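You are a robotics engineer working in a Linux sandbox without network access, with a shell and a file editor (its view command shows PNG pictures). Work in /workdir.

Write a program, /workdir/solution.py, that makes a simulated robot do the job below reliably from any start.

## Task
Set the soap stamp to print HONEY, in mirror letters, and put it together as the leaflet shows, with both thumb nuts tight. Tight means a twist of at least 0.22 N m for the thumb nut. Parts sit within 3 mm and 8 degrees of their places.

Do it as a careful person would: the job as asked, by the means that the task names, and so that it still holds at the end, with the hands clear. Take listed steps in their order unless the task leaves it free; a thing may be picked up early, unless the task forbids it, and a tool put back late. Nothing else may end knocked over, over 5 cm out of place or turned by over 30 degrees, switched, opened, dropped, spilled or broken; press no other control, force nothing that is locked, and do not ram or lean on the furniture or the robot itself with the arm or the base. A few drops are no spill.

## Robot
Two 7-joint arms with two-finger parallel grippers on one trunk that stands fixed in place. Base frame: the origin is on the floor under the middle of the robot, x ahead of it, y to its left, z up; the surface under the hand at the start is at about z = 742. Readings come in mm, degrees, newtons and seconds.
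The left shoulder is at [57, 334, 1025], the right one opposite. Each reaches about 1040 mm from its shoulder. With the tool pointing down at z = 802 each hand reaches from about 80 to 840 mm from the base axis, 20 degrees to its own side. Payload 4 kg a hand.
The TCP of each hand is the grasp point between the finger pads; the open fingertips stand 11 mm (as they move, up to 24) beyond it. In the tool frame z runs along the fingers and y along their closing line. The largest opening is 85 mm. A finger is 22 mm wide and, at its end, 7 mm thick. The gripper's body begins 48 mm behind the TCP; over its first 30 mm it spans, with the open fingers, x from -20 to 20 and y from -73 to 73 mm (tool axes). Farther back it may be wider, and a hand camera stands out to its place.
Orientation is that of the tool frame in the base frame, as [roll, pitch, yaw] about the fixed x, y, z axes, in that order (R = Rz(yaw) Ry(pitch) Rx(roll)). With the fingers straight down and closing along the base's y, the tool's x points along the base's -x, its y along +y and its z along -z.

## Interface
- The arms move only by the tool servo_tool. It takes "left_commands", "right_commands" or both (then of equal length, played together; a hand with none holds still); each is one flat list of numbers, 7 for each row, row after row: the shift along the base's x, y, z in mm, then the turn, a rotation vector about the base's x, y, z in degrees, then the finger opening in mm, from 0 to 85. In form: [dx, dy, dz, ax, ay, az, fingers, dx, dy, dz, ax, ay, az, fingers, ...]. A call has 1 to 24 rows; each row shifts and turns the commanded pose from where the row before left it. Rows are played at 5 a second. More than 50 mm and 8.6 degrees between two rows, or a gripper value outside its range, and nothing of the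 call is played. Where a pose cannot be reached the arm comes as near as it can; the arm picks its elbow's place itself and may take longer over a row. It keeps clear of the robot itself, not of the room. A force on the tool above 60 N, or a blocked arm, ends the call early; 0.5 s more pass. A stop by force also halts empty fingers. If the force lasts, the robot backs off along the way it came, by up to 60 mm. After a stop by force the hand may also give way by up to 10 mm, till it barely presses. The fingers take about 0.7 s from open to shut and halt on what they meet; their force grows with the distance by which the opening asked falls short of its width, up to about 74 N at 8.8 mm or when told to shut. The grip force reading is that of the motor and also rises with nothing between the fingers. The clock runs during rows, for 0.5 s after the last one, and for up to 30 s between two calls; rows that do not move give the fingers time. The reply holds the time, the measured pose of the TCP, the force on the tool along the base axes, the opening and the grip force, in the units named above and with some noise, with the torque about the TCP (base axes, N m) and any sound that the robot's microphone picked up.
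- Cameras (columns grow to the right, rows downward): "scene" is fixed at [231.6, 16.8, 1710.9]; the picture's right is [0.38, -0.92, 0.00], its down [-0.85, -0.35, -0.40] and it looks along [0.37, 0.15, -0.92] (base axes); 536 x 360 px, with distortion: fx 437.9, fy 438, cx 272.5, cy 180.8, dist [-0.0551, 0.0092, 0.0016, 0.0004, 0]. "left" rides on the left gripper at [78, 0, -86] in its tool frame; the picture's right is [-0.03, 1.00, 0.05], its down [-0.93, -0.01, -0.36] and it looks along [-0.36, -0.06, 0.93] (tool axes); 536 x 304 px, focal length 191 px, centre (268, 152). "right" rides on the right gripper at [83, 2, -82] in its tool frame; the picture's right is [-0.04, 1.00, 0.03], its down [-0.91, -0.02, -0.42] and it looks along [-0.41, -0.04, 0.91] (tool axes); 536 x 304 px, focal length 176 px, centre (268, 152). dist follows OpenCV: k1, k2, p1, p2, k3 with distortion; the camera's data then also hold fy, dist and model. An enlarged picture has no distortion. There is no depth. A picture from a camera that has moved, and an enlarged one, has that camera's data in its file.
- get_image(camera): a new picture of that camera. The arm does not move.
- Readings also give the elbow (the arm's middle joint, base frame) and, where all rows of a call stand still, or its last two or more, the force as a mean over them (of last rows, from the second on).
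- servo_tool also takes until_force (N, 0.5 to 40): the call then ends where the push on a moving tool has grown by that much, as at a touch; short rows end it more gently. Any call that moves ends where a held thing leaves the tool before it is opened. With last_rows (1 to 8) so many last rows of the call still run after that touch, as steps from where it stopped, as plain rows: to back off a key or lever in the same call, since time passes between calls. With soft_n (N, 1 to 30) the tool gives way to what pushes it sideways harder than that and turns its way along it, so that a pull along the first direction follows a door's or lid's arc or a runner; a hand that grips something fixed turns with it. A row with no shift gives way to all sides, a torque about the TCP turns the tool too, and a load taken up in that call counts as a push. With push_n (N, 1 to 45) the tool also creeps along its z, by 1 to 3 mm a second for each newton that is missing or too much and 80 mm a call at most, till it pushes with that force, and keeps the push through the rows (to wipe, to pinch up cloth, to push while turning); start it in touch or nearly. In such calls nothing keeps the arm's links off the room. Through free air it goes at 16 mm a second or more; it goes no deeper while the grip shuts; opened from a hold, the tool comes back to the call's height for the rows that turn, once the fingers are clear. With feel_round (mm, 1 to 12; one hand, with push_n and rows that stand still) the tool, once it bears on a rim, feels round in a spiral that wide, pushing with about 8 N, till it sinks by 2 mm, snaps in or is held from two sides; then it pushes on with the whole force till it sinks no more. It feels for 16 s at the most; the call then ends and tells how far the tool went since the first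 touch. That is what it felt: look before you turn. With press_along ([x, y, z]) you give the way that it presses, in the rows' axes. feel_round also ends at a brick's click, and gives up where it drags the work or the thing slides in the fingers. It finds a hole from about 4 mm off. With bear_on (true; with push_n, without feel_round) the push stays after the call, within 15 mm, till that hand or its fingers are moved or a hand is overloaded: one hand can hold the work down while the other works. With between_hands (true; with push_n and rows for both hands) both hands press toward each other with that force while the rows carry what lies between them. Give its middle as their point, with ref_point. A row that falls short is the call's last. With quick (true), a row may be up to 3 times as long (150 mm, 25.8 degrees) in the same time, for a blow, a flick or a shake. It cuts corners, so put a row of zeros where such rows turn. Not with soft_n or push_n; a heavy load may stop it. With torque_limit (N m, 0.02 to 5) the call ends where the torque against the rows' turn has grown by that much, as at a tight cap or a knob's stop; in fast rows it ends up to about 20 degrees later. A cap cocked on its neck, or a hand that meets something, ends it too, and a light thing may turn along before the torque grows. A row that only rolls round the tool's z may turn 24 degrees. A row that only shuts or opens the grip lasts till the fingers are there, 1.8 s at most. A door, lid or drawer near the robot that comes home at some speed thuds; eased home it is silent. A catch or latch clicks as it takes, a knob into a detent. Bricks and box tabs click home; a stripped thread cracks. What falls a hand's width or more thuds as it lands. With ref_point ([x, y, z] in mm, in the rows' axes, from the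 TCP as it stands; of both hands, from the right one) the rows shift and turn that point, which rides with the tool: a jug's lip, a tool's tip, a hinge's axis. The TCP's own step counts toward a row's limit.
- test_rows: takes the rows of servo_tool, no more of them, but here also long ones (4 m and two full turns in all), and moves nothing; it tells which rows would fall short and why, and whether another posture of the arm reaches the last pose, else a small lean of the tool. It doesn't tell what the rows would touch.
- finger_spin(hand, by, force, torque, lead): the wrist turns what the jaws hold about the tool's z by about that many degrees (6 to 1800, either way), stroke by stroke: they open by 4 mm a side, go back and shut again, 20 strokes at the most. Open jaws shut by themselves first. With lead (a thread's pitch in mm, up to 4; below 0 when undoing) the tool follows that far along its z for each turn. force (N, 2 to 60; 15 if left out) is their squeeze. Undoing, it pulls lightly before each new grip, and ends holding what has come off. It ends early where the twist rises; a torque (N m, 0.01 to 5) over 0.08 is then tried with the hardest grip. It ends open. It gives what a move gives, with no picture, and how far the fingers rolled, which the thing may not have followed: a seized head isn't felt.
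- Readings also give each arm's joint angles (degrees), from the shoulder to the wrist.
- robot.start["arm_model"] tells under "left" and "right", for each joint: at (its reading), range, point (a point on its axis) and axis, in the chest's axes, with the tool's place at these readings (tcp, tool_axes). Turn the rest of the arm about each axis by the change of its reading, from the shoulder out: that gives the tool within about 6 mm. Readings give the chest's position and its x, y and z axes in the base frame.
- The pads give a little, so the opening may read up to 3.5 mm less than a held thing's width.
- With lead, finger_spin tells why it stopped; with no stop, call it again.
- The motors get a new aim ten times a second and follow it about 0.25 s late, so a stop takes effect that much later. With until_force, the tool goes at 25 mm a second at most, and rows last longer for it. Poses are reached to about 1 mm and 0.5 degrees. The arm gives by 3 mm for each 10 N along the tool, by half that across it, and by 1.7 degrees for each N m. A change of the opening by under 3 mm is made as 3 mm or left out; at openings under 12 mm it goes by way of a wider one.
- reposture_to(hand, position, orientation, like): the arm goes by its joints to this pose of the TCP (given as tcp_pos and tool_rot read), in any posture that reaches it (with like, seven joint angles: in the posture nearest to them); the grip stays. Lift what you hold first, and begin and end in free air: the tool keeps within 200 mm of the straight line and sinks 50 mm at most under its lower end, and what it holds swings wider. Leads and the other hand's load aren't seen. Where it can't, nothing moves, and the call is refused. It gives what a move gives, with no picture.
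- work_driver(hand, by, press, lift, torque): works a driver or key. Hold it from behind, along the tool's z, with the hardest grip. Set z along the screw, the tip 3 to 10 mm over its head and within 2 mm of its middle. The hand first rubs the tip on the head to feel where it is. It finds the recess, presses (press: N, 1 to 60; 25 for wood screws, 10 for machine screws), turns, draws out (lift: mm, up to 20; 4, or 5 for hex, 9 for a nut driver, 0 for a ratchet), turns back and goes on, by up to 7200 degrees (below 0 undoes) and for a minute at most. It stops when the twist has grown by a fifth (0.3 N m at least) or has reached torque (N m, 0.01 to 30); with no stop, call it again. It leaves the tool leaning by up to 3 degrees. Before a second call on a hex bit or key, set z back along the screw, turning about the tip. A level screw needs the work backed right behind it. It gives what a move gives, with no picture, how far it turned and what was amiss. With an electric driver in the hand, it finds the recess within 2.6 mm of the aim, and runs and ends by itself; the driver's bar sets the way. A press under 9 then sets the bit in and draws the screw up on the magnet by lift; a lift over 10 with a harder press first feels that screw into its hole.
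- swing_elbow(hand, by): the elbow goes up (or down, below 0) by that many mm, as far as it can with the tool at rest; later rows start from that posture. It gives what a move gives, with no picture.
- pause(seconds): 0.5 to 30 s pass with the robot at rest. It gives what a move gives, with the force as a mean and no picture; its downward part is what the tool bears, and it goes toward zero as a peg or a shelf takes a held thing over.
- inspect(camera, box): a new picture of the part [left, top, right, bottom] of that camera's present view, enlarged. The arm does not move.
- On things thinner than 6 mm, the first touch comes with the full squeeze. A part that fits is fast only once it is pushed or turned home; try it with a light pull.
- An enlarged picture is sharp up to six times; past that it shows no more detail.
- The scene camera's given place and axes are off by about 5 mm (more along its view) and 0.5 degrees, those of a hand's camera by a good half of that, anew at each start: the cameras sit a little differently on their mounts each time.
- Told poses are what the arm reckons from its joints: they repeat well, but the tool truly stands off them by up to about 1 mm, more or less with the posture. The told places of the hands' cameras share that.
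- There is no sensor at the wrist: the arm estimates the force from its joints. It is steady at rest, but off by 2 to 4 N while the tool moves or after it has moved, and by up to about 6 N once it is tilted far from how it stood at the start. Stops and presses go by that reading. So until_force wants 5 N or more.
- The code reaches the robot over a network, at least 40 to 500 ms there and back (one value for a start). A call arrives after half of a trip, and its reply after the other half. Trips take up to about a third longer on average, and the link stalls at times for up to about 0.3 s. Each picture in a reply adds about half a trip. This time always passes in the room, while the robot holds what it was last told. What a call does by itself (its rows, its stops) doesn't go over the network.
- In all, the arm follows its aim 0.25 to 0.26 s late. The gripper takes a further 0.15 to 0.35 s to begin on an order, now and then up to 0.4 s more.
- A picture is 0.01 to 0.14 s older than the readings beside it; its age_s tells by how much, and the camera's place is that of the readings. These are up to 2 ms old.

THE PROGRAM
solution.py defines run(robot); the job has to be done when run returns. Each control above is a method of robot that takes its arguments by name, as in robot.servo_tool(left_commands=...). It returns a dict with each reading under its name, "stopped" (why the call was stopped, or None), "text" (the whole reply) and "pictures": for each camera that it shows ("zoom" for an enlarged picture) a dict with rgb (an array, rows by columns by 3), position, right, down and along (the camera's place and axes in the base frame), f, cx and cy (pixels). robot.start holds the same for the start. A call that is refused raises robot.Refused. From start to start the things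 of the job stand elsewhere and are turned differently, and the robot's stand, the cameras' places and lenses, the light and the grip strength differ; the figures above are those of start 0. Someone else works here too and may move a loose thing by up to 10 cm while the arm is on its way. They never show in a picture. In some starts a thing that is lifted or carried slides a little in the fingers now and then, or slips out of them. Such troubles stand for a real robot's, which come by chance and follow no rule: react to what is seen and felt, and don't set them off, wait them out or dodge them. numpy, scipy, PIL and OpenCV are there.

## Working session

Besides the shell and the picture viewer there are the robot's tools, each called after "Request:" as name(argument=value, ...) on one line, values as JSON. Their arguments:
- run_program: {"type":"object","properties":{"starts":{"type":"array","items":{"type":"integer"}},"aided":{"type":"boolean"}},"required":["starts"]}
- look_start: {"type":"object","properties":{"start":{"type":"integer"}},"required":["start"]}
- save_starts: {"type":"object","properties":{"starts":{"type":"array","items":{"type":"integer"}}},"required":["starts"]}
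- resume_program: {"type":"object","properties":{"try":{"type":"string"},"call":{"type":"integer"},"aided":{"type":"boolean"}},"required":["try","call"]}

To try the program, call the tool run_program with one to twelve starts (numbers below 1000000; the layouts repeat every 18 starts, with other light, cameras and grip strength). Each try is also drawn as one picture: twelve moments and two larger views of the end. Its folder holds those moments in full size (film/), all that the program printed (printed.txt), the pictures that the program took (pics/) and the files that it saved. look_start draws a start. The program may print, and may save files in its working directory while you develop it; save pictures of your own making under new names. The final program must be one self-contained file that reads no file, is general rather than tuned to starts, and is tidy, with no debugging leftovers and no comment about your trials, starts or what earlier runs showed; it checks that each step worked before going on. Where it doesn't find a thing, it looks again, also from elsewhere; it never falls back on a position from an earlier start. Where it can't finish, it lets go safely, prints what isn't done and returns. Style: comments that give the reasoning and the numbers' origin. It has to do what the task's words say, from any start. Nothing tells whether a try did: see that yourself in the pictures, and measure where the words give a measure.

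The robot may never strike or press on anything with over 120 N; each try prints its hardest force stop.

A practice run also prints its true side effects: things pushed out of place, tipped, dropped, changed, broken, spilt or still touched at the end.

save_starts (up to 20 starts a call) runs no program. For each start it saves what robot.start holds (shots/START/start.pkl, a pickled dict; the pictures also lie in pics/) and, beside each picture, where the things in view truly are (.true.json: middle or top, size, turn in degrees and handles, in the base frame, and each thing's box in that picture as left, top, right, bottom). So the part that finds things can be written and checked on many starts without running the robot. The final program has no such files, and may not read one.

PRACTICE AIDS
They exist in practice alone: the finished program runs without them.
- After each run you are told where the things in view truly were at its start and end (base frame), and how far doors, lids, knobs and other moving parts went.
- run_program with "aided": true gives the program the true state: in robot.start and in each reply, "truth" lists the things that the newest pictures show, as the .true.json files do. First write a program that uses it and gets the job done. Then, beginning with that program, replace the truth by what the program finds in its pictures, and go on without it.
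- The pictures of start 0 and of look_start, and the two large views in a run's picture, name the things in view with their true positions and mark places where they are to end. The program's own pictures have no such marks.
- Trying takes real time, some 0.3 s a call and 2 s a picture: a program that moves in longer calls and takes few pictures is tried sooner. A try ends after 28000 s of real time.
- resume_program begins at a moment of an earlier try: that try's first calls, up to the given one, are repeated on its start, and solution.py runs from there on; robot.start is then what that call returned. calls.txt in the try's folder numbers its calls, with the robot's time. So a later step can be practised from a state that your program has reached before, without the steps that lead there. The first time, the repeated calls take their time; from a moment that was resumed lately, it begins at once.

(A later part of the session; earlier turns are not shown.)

View /workdir/pics/a.png

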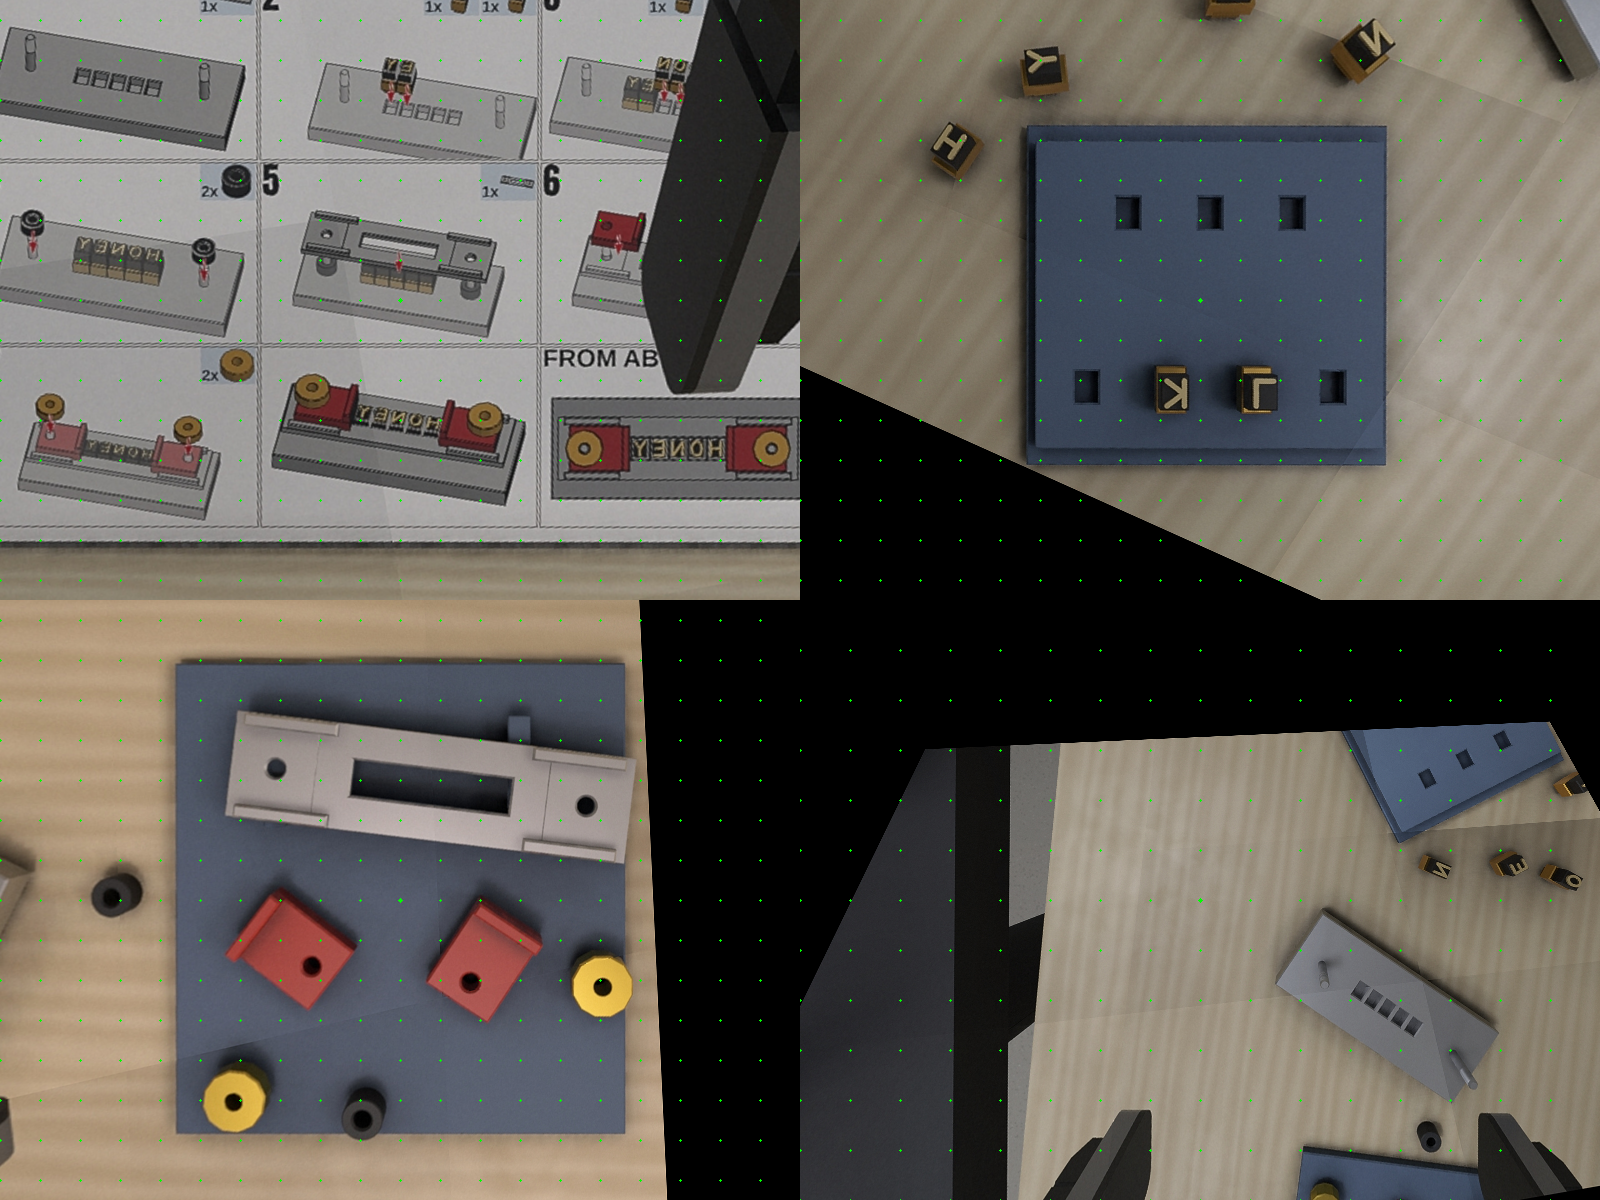

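```bash
cd /workdir && ls && cat src/10_geometry.py && cat dev/x_arm.py
```

```text
dev
pics
runs
shots
solution.py
src
start0
tools
import itertools

import cv2
import numpy as np
from numpy.linalg import inv, norm
from scipy import ndimage
from scipy.spatial import ConvexHull
from scipy.spatial.transform import Rotation

# ---------------------------------------------------------------------------
# Poses (4 x 4 matrices; mm and degrees)
# ---------------------------------------------------------------------------

X, Y, Z = np.eye(3)


def pose(shift=(0, 0, 0), turn=(0, 0, 0)):
    """Pose from a position and a rotation vector."""
    T = np.eye(4)
    T[:3, :3] = cv2.Rodrigues(np.radians(np.array(turn, float)))[0]
    T[:3, 3] = shift
    return T


def turned(turn):
    return pose(turn=turn)


def frame(origin, x, z):
    """Pose with the given z axis, and its x axis as near to x as can be."""
    T = pose(origin)
    y = unit(np.cross(z, x))
    T[:3, :3] = np.c_[np.cross(y, unit(z)), y, unit(z)]
    return T


def unit(v):
    return v / (norm(v, axis=-1, keepdims=True) + 1e-12)


def carry(T, points):
    return np.asarray(points, float) @ T[:3, :3].T + T[:3, 3]


def step_between(a, b):
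    """Shift and turn (base axes) that lead from pose a to pose b."""
    turn = Rotation.from_matrix(b[:3, :3] @ a[:3, :3].T).as_rotvec(degrees=True)
    return np.r_[b[:3, 3] - a[:3, 3], turn]


def stepped(T, step):
    """Pose T after a shift and a turn about its own origin (base axes)."""
    out = turned(step[3:6]) @ T
    out[:3, 3] = T[:3, 3] + step[:3]
    return out


def raised(T, height):
    return pose(Z * height) @ T


def angle(a, b):
    return np.degrees(np.arccos(np.clip(unit(a) @ unit(b), -1, 1)))


def heading(v):
    return np.degrees(np.arctan2(v[1], v[0]))


def wrap(degrees):
    return (degrees + 180) % 360 - 180


def fingers_down(position, yaw):
    """Tool pose; at yaw 0 the hand's camera is on the robot's side."""
    return pose(position, Z * yaw) @ turned(Y * 180)


import pickle,time
LOG=[]
class Arm:
    LIMITS = np.array([175, 126, 175, 145, 175, 117, 175])
    def __init__(self, robot, name):
        self.robot, self.name = robot, name
        self.side = 1 if name == "left" else -1
        model = robot.start["arm_model"][name]
        joint = np.array(model["point"])
        self.shoulder = np.r_[joint[0, :2], joint[1, 2]] + robot.start["chest position"]
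        self.upper, self.fore = norm(joint[3] - joint[1]), norm(joint[5] - joint[3])
        self.hand = norm(model["tcp"] - joint[5])
        self.opening = 85
        self.note(robot.start)
        p=robot.start['pictures'][name];self.f=p['f'];self.mount=inv(self.T)@frame(p['position'],p['right'],p['along'])
    def note(self, reply):
        self.T = pose(reply[self.name + "_tcp_pos"])
        self.T[:3, :3] = Rotation.from_euler("xyz", reply[self.name + "_tool_rot"], degrees=True).as_matrix()
        self.width = reply[self.name + "_gripper_width"]
        self.joints = np.array(reply[self.name + "_joint angles"])
        self.force = np.array(reply[self.name + "_wrist_force"])
        return reply
    def solve(self, T, swivel):
        mirror = np.diag([1.0, self.side, 1.0])
        R = mirror @ T[:3, :3] @ mirror @ np.diag([-1.0, -1, 1])
        wrist = mirror @ (T[:3, 3] - self.shoulder) - self.hand * R[:, 2]
        span = norm(wrist)
        along = (span ** 2 + self.upper ** 2 - self.fore ** 2) / (2 * span)
        if not 260 < span < self.upper + self.fore - 8:
            return None
        out = unit(np.cross(Z, wrist))
        up = np.cross(wrist / span, out)
        s = np.radians(swivel)
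        elbow = wrist / span * along + np.sqrt(self.upper ** 2 - along ** 2) * (up * np.cos(s) + out * np.sin(s))
        upper = frame(elbow, wrist, elbow)[:3, :3]
        bend = angle(elbow, wrist - elbow)
        rest = (upper @ turned(Y * bend)[:3, :3]).T @ R
        zyz = lambda M: [heading(M[:, 2]), angle(M[:, 2], Z), heading(M[2] * [-1, 1, 1])]
        return np.r_[zyz(upper), bend, zyz(rest)] * [-1, 1, 1, 1, 1, 1, 1]
    def posture(self,T):
        for sw in (15,-10,40):
            q=self.solve(T,sw)
            if q is not None and (abs(q)<self.LIMITS-[10,5,10,3,10,3,12]).all(): return q
    def swing(self,T):
        q=self.posture(T);t=self.t if hasattr(self,'t') else 0
        r=self.note(self.robot.reposture_to(hand=self.name,position=T[:3,3].tolist(),orientation=Rotation.from_matrix(T[:3,:3]).as_euler('xyz',degrees=True).tolist(),like=q.tolist()))
    def rows(s,rows,**k):
        return s.note(s.robot.servo_tool(**{s.name+'_commands':[float(v) for v in np.ravel(rows)]},**k))
    def move(s,T,step=40,**k):
        d=step_between(s.T,T);n=int(max(1,np.ceil(norm(d[:3])/step),np.ceil(norm(d[3:])/8)))
        for i in range(0,n,24): r=s.rows([[*(d/n),s.opening]]*min(24,n-i),**k)
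        return r
    def grip(s,w):
        s.opening=w;return s.rows([[0]*6+[w]])
    def rest(s): return s.note(s.robot.pause(seconds=.5))
    def mosaic(s,left,top,nx,ny,tag,z=4):
        w,h=536//z,304//z
        P=[[s.robot.inspect(camera=s.name,box=[left+i*w,top+j*h,left+i*w+w,top+j*h+h])['pictures']['zoom'] for i in range(nx)] for j in range(ny)]
        rgb=np.vstack([np.hstack([p['rgb'] for p in r]) for r in P])
        LOG.append(dict(P[0][0],rgb=cv2.imencode('.jpg',rgb[...,::-1],[cv2.IMWRITE_JPEG_QUALITY,98,cv2.IMWRITE_JPEG_SAMPLING_FACTOR,cv2.IMWRITE_JPEG_SAMPLING_FACTOR_444])[1],tag=tag,p=s.T[:3,3],R=s.T[:3,:3],hand=s.name,q=s.joints,w=s.width,drift=P[-1][-1]['position']-P[0][0]['position']))
    def look(s,pts,tag,z=4):
        v=carry(inv(s.T@s.mount),pts);u=v[:,:2]/v[:,2:]*s.f+[268,152]
        size=np.array([536,304])//z;lo=np.maximum(u.min(0),0);hi=np.minimum(u.max(0),[536,304])
        n=np.maximum(1,np.ceil((hi-lo)/size)).astype(int)
        c=np.clip((lo+hi-n*size)/2,0,[536,304]-n*size).astype(int)
        s.mosaic(int(c[0]),int(c[1]),int(n[0]),int(n[1]),tag,z)
    def fingers(s):
        for g in (85,50,20):
            s.grip(g);s.rest()
            s.look(carry(s.T,[[11,k*(g/2+9),z] for k in (-1,1) for z in ((-28,12) if g>60 else (-17,23))]),'fing')
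        s.grip(85)
```

```bash
cd /workdir && cat dev/meas.py && cat dev/collect.py | tail -80 && cat tools/tr.py tools/showlog.py tools/mont.py tools/ortho.py; ls runs
```

```text
import numpy as np,cv2,pickle,itertools,sys
sys.path.insert(0,'/workdir/tools')
from mont import mont
from scipy.spatial import ConvexHull
from scipy.spatial.transform import Rotation as Rot
from scipy.optimize import least_squares
np.set_printoptions(precision=2,suppress=True,linewidth=170)
def rot(v): return Rot.from_rotvec(np.radians(v)).as_matrix()
def box(x0,x1,y0,y1,z0,z1,c=0):
    m=np.array([x0+x1,y0+y1,z0+z1])/2;h=np.abs([x1-x0,y1-y0,z1-z0])/2
    S=np.array(list(itertools.product((-1,1),repeat=3)))
    if c==0: return m+S*h
    return np.vstack([m+S*(h-c*(1-e)) for e in np.eye(3)])
def ring(x,y,z,r,n=24,ph=0):
    a=np.arange(n)*2*np.pi/n+ph
    return np.c_[x+r*np.cos(a),y+r*np.sin(a),np.full(n,z)]
def cyl(x,y,r,z0,z1,c=0,n=24):
    if c==0: return np.vstack([ring(x,y,z0,r,n),ring(x,y,z1,r,n)])
    return np.vstack([ring(x,y,z0,r-c,n),ring(x,y,z0+c,r,n),ring(x,y,z1-c,r,n),ring(x,y,z1,r-c,n)])
def rect(x0,x1,y0,y1,z): return np.array([[x0,y0,z],[x1,y0,z],[x1,y1,z],[x0,y1,z]],float)
def topo(solids,loops):
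    E=[];PL=[];o=0
    for V in solids:
        h=ConvexHull(V);PL.append(np.unique(np.round(h.equations,5),axis=0))
        for i,(s,nb) in enumerate(zip(h.simplices,h.neighbors)):
            for k in range(3):
                j=nb[k]
                if j>i and h.equations[i,:3]@h.equations[j,:3]<.9999:
                    a,b=np.delete(s,k);E.append((o+a,o+b,*h.equations[i,:3],*h.equations[j,:3]))
        o+=len(V)
    for V in loops:
        for i in range(len(V) if len(V)>2 else 1):E.append((o+i,o+(i+1)%len(V),0,0,1,0,0,-1))
        o+=len(V)
    return np.array(E),PL
def visible(solids,loops,C,step=1.0):
    E,PL=topo(solids,loops);V=np.vstack(solids+loops)
    a,b=E[:,0].astype(int),E[:,1].astype(int)
    v=C-V[a];k=(v*E[:,2:5]).sum(1)*(v*E[:,5:8]).sum(1)<0
    a,b=a[k],b[k];n=np.maximum(1,np.round(np.linalg.norm(V[a]-V[b],axis=1)/step)).astype(int)
    t=np.concatenate([(np.arange(m)+.5)/m for m in n]);a=np.repeat(a,n);b=np.repeat(b,n)
    P=V[a]+(V[b]-V[a])*t[:,None];ok=np.ones(len(P),bool)
    for pl in PL:
        d0=P@pl[:,:3].T+pl[:,3]+.05;dd=(C-P)@pl[:,:3].T
        with np.errstate(all='ignore'): tt=-d0/dd
        ok&=~(np.maximum(0,np.where(dd<0,tt,-9).max(1))<np.where(dd>0,tt,9).min(1))
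    return a[ok],b[ok],t[ok]
def cam(c,cal):
    """cal: shift in camera axes, turn in camera axes, f factor"""
    A=np.array([c['right'],c['down'],c['along']]);U,_,Vt=np.linalg.svd(A);A=U@Vt
    return np.array(c['position'])+A.T@cal[:3],rot(cal[3:6])@A,c['f']*(1+cal[6]/100),np.array([c['cx'],c['cy']])-.5
def proj(K,P):
    v=(P-K[0])@K[1].T
    return v[...,:2]/v[...,2:]*K[2]+K[3]
def search(c,u,n,rng,thr=4):
    if 'fl' not in c: c['fl']=cv2.GaussianBlur(c['rgb'].astype(np.float32),(0,0),.7)
    d=np.arange(-rng-1,rng+1.01,.5);t=n[:,::-1]*[1,-1]
    pr=0
    for k in (-1.5,0,1.5):
        q=(u[:,None]+k*t[:,None]+d[None,:,None]*n[:,None]).astype(np.float32)
        pr=pr+cv2.remap(c['fl'],q[...,0],q[...,1],cv2.INTER_LINEAR,borderMode=cv2.BORDER_REPLICATE)/3
    g=np.linalg.norm(pr[:,2:]-pr[:,:-2],axis=2);d=d[1:-1]
    pk=(g[:,1:-1]>=g[:,2:])&(g[:,1:-1]>g[:,:-2])
    sc=pk*np.sqrt(g[:,1:-1])*np.exp(-.5*(d[1:-1]/(.7*rng))**2)
    i=sc.argmax(1)+1;r=np.arange(len(u));a,b,e=g[r,i-1],g[r,i],g[r,i+1]
    off=d[i]+.25*(a-e)/np.minimum(a-2*b+e,-1e-6)
    H,W=c['rgb'].shape[:2]
    ok=(sc.max(1)>0)&(b>thr)&(u[:,0]>3)&(u[:,0]<W-4)&(u[:,1]>3)&(u[:,1]<H-4)
    return u+off[:,None]*n,ok
def fit(views,model,camf,x,free,ranges=(3,2,1,.6,.5),step=1.0,prior={},quiet=False):
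    """model(x,view)->(solids,loops) in world; camf(x,view)->K; ranges in mm"""
    x=dict(x)
    for rg in ranges:
        M=[]
        for c in views:
            S,Lp=model(x,c);K=camf(x,c);a,b,t=visible(S,Lp,K[0],step);V=np.vstack(S+Lp)
            P=V[a]+(V[b]-V[a])*t[:,None];u=proj(K,P);tg=proj(K,V[b])-proj(K,V[a]);tg/=np.linalg.norm(tg,axis=1)[:,None]+1e-9
            n=tg[:,::-1]*[1,-1];ppm=K[2]/((P-K[0])@K[1][2]).mean()
            q,ok=search(c,u,n,max(1.5,np.round(rg*ppm*2)/2))
            M.append((c,a[ok],b[ok],t[ok],q[ok],n[ok],ppm))
        def res(v,split=False):
            y=dict(x);y.update(zip(free,v));out=[]
            for c,a,b,t,q,n,ppm in M:
                S,Lp=model(y,c);V=np.vstack(S+Lp)
                out.append(((proj(camf(y,c),V[a]+(V[b]-V[a])*t[:,None])-q)*n).sum(1)/ppm)
            if split: return out
            return np.concatenate(out+[np.repeat([(y[k]-m)/s*.01 for k,(m,s) in prior.items()],900),np.repeat([(y[k]-x[k])*.03 for k in free],100)])
        r=least_squares(res,[x[k] for k in free],loss='cauchy',f_scale=rg/4,diff_step=None,max_nfev=6,x_scale='jac')
        x.update(zip(free,r.x))
    if not quiet:
        print('mad',np.median(np.abs(np.concatenate(res(r.x,True)))))
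        print({k:round(float(x[k]),3) for k in free})
    return x
def draw(c,model,camf,x,sc=1,step=1.0):
    S,Lp=model(x,c);K=camf(x,c);a,b,t=visible(S,Lp,K[0],step);V=np.vstack(S+Lp)
    im=cv2.resize(c['rgb'][...,::-1],None,fx=sc,fy=sc,interpolation=cv2.INTER_CUBIC)
    for u in np.round((proj(K,V[a]+(V[b]-V[a])*t[:,None])+.5)*sc-.5).astype(int):
        if 0<=u[0]<im.shape[1] and 0<=u[1]<im.shape[0]: im[u[1],u[0]]=(0,255,0)
    return im
def place(SL,R,p,s): return [[V*s@R.T+p for V in G] for G in SL]
def base(x,c):
    S=[box(-100,100,-x['W'],x['W'],-x['H'],0,x['c'])]+[cyl(k*x['sx'],0,x['sr'],-2,x['sh'],x['sc']) for k in (-1,1)]
    Lp=[rect(x['ox']+i*x['pitch']-x['px'],x['ox']+i*x['pitch']+x['px'],x['oy']-x['py'],x['oy']+x['py'],0) for i in range(-2,3)]
    return place((S,Lp),rot([0,0,x['yaw']]),np.array([x['x'],x['y'],x['z']]),x['s'])
CK=['tx','ty','tz','rx','ry','rz','f']
def camf(x,c): return cam(c,np.array([x.get(c['hand'][0]+k,0) for k in CK]))
def base(x,c):
    S=[box(-100,100,-x['W'],x['W'],-x['H'],0,x['c'])]+[cyl(k*x['sx'],0,x['sr'],-2,x['sh'],x['sc']) for k in (-1,1)]
    Lp=[rect(x['ox']+i*x['pitch']-x['px'],x['ox']+i*x['pitch']+x['px'],x['oy']-x['py'],x['oy']+x['py'],0) for i in range(-2,3)]
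    return place((S,Lp),rot([0,0,x['yaw']]),np.array([x['x'],x['y'],x['z']]),x['s'])
def tipz(w): return np.sqrt(57.49**2-(w/2-5.7)**2)-44
def fing(x,c):
    w=c['w'];t=tipz(w)+x['t0']+x.get('dz%d'%round(w),0);Lp=[];S=[box(-1,1,-1,1,-200,-199)]
    for k in (-1,1):
        y0=k*(w/2+x['y0']);y1=k*(w/2+x['y1']);y2=k*(w/2+x['y2']);X=x['X'];b=t-x['len'];e=k*x['flex']
        Lp+=[np.array([[X,y1,b+1],[X,y1+e,t-5]]),np.array([[X,y2,b+1],[X,y2+e,t-5]]),np.array([[X,y1+k*.5,b],[X,y2-k*.5,b]])]
        r=x['r']
        Lp+=[np.array([[X-r+r*.85,y1+e,t-r+r*.53],[X-r+r*.85,y2+e-k*.5,t-r+r*.53]])]
        if w>25: Lp+=[np.array([[X-5,y0+e,t],[-X+5,y0+e,t]]),np.array([[-X,y0,b+2],[-X,y0+e,t-5]])]
    return place((S,Lp),c['R'],c['p'],1)
def both(x,c): return fing(x,c) if c['tag']=='fing' else base(x,c)

def tbox(x0,x1,y0,y1,z0,z1,c):
    x0,x1=min(x0,x1),max(x0,x1);y0,y1=min(y0,y1),max(y0,y1)
    return np.vstack([rect(x0,x1,y0,y1,z0),rect(x0,x1,y0,y1,z1-c),rect(x0+c,x1-c,y0+c,y1-c,z1)])
    LIMITS = np.array([175, 126, 175, 145, 175, 117, 175])
    def __init__(self, robot, name):
        self.robot, self.name = robot, name
        self.side = 1 if name == "left" else -1
        model = robot.start["arm_model"][name]
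        joint = np.array(model["point"])
        self.shoulder = np.r_[joint[0, :2], joint[1, 2]] + robot.start["chest position"]
        self.upper, self.fore = norm(joint[3] - joint[1]), norm(joint[5] - joint[3])
        self.hand = norm(model["tcp"] - joint[5])
        self.opening = 85
        self.note(robot.start)
        p=robot.start['pictures'][name];self.f=p['f'];self.mount=inv(self.T)@frame(p['position'],p['right'],p['along'])
    def note(self, reply):
        self.T = pose(reply[self.name + "_tcp_pos"])
        self.T[:3, :3] = Rotation.from_euler("xyz", reply[self.name + "_tool_rot"], degrees=True).as_matrix()
        self.width = reply[self.name + "_gripper_width"]
        self.joints = np.array(reply[self.name + "_joint angles"])
        self.force = np.array(reply[self.name + "_wrist_force"])
        return reply
    def solve(self, T, swivel):
        mirror = np.diag([1.0, self.side, 1.0])
        R = mirror @ T[:3, :3] @ mirror @ np.diag([-1.0, -1, 1])
        wrist = mirror @ (T[:3, 3] - self.shoulder) - self.hand * R[:, 2]
        span = norm(wrist)
        along = (span ** 2 + self.upper ** 2 - self.fore ** 2) / (2 * span)
        if not 260 < span < self.upper + self.fore - 8:
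            return None
        out = unit(np.cross(Z, wrist))
        up = np.cross(wrist / span, out)
        s = np.radians(swivel)
        elbow = wrist / span * along + np.sqrt(self.upper ** 2 - along ** 2) * (up * np.cos(s) + out * np.sin(s))
        upper = frame(elbow, wrist, elbow)[:3, :3]
        bend = angle(elbow, wrist - elbow)
        rest = (upper @ turned(Y * bend)[:3, :3]).T @ R
        zyz = lambda M: [heading(M[:, 2]), angle(M[:, 2], Z), heading(M[2] * [-1, 1, 1])]
        return np.r_[zyz(upper), bend, zyz(rest)] * [-1, 1, 1, 1, 1, 1, 1]
    def posture(self,T):
        for sw in (15,-10,40):
            q=self.solve(T,sw)
            if q is not None and (abs(q)<self.LIMITS-[10,5,10,3,10,3,12]).all(): return q
    def swing(self,T):
        q=self.posture(T);t=self.t if hasattr(self,'t') else 0
        r=self.note(self.robot.reposture_to(hand=self.name,position=T[:3,3].tolist(),orientation=Rotation.from_matrix(T[:3,:3]).as_euler('xyz',degrees=True).tolist(),like=q.tolist()))
    def rows(s,rows,**k):
        return s.note(s.robot.servo_tool(**{s.name+'_commands':[float(v) for v in np.ravel(rows)]},**k))
    def move(s,T,step=40,**k):
        d=step_between(s.T,T);n=int(max(1,np.ceil(norm(d[:3])/step),np.ceil(norm(d[3:])/8)))
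        for i in range(0,n,24): r=s.rows([[*(d/n),s.opening]]*min(24,n-i),**k)
        return r
    def grip(s,w):
        s.opening=w;return s.rows([[0]*6+[w]])
    def rest(s): return s.note(s.robot.pause(seconds=.5))
    def mosaic(s,left,top,nx,ny,tag,z=4):
        w,h=536//z,304//z
        P=[[s.robot.inspect(camera=s.name,box=[left+i*w,top+j*h,left+i*w+w,top+j*h+h])['pictures']['zoom'] for i in range(nx)] for j in range(ny)]
        rgb=np.vstack([np.hstack([p['rgb'] for p in r]) for r in P])
        LOG.append(dict(P[0][0],rgb=cv2.imencode('.jpg',rgb[...,::-1],[cv2.IMWRITE_JPEG_QUALITY,98,cv2.IMWRITE_JPEG_SAMPLING_FACTOR,cv2.IMWRITE_JPEG_SAMPLING_FACTOR_444])[1],tag=tag,p=s.T[:3,3],R=s.T[:3,:3],hand=s.name,q=s.joints,w=s.width,drift=P[-1][-1]['position']-P[0][0]['position']))
    def look(s,pts,tag,z=4):
        v=carry(inv(s.T@s.mount),pts);u=v[:,:2]/v[:,2:]*s.f+[268,152]
        size=np.array([536,304])//z;lo=np.maximum(u.min(0),0);hi=np.minimum(u.max(0),[536,304])
        n=np.maximum(1,np.ceil((hi-lo)/size)).astype(int)
        c=np.clip((lo+hi-n*size)/2,0,[536,304]-n*size).astype(int)
        s.mosaic(int(c[0]),int(c[1]),int(n[0]),int(n[1]),tag,z)
    def fingers(s):
        for g in (85,50,20):
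            s.grip(g);s.rest()
            s.look(carry(s.T,[[11,k*(g/2+9),z] for k in (-1,1) for z in ((-28,12) if g>60 else (-17,23))]),'fing')
        s.grip(85)
def run(robot):
    arms=[Arm(robot,'left'),Arm(robot,'right')]
    for A in arms: A.swing(fingers_down([440,A.side*520,1020],A.side*-90))
    for A in arms:
        A.fingers()
        for x,y in ((480,480),(680,400),(500,280),(670,200),(520,80)):
            A.swing(fingers_down([x,A.side*(y-80),1000],A.side*-90));A.rest()
            A.mosaic(67,0,3,3,'survey')
        if A.side>0:
            A.swing(fingers_down([480,100,1000],0)@turned(Y*-25));A.rest();A.mosaic(134,76,2,3,'leaflet')
        A.swing(fingers_down([440,A.side*520,1020],A.side*-90))
    pickle.dump(LOG,open('log.pkl','wb'))
import json,sys,pickle
def truth(s):
    T={}
    for c in ('scene','left','right'):
        for t in json.load(open(f'/workdir/shots/{s}/pics/000_{c}.true.json'))['things']:
            T[(t['name'],tuple(t['centre']))]=t
    return sorted(T.values(),key=lambda t:t['name'])
if __name__=='__main__':
  for s in sys.argv[1:]:
    st=pickle.load(open(f'/workdir/shots/{s}/start.pkl','rb'))
    print('==',s,st['left_tcp_pos'],st['right_tcp_pos'])
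    print('; '.join(f"{t['name'].replace('brass letter ','').replace(' block','').split()[-1]} {[int(v) for v in t['centre']]} y{int(t['yaw'])}"+(f" TILT{t['tilt']}" if t['tilt'] else '') for t in truth(s)))
import sys,pickle,cv2
sys.path.insert(0,'/workdir/tools')
from mont import mont
L=pickle.load(open(sys.argv[1]+'/log.pkl','rb'))
V=[c for c in L if c['tag']==sys.argv[2]]
idx=[int(a) for a in sys.argv[5:]] or range(len(V))
print([V[i].get('drift') for i in idx])
mont([cv2.imdecode(V[i]['rgb'],1) for i in idx],'/workdir/pics/a.png',int(sys.argv[3]),float(sys.argv[4]))
import sys,cv2,numpy as np
def mont(files,out,cols=2,scale=1.0):
    ims=[cv2.imread(f) if isinstance(f,str) else f for f in files]
    if scale!=1: ims=[cv2.resize(i,None,fx=scale,fy=scale,interpolation=cv2.INTER_CUBIC if scale>1 else cv2.INTER_AREA) for i in ims]
    h=max(i.shape[0] for i in ims);w=max(i.shape[1] for i in ims)
    rows=(len(ims)+cols-1)//cols
    M=np.zeros((rows*h,cols*w,3),np.uint8)
    for k,i in enumerate(ims):
        M[k//cols*h:k//cols*h+i.shape[0],k%cols*w:k%cols*w+i.shape[1]]=i
    cv2.imwrite(out,M)
if __name__=='__main__':
    mont(sys.argv[4:],sys.argv[1],int(sys.argv[2]),float(sys.argv[3]))
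import numpy as np,cv2,pickle
def proj(c,P):
    v=(P-c['position'])@np.array([c['right'],c['down'],c['along']]).T
    return v[...,:2]/v[...,2:]*c['f']+[c['cx'],c['cy']]
def ortho(c,o,ex,ey,w,h,res,grid=5):
    u,v=np.meshgrid(np.arange(-w/2,w/2,res),np.arange(h/2,-h/2,-res))
    P=np.array(o)+u[...,None]*ex+v[...,None]*ey
    q=proj(c,P).astype(np.float32)-.5
    im=cv2.remap(c['rgb'][...,::-1].copy(),q[...,0],q[...,1],cv2.INTER_CUBIC)
    if grid:
        for x in np.arange(-(w//2//grid)*grid,w/2,grid):
            for y in np.arange(-(h//2//grid)*grid,h/2,grid):
                cv2.circle(im,(int(round((x+w/2)/res)),int(round((h/2-y)/res))),2 if x==0 and y==0 else 1,(0,255,0),-1)
    return im
002_start0
003_start0
006_start0
007_start1
008_start10
008_start11
008_start18
008_start19
008_start2
008_start3
008_start4
008_start5
008_start6
008_start7
008_start8
008_start9
```

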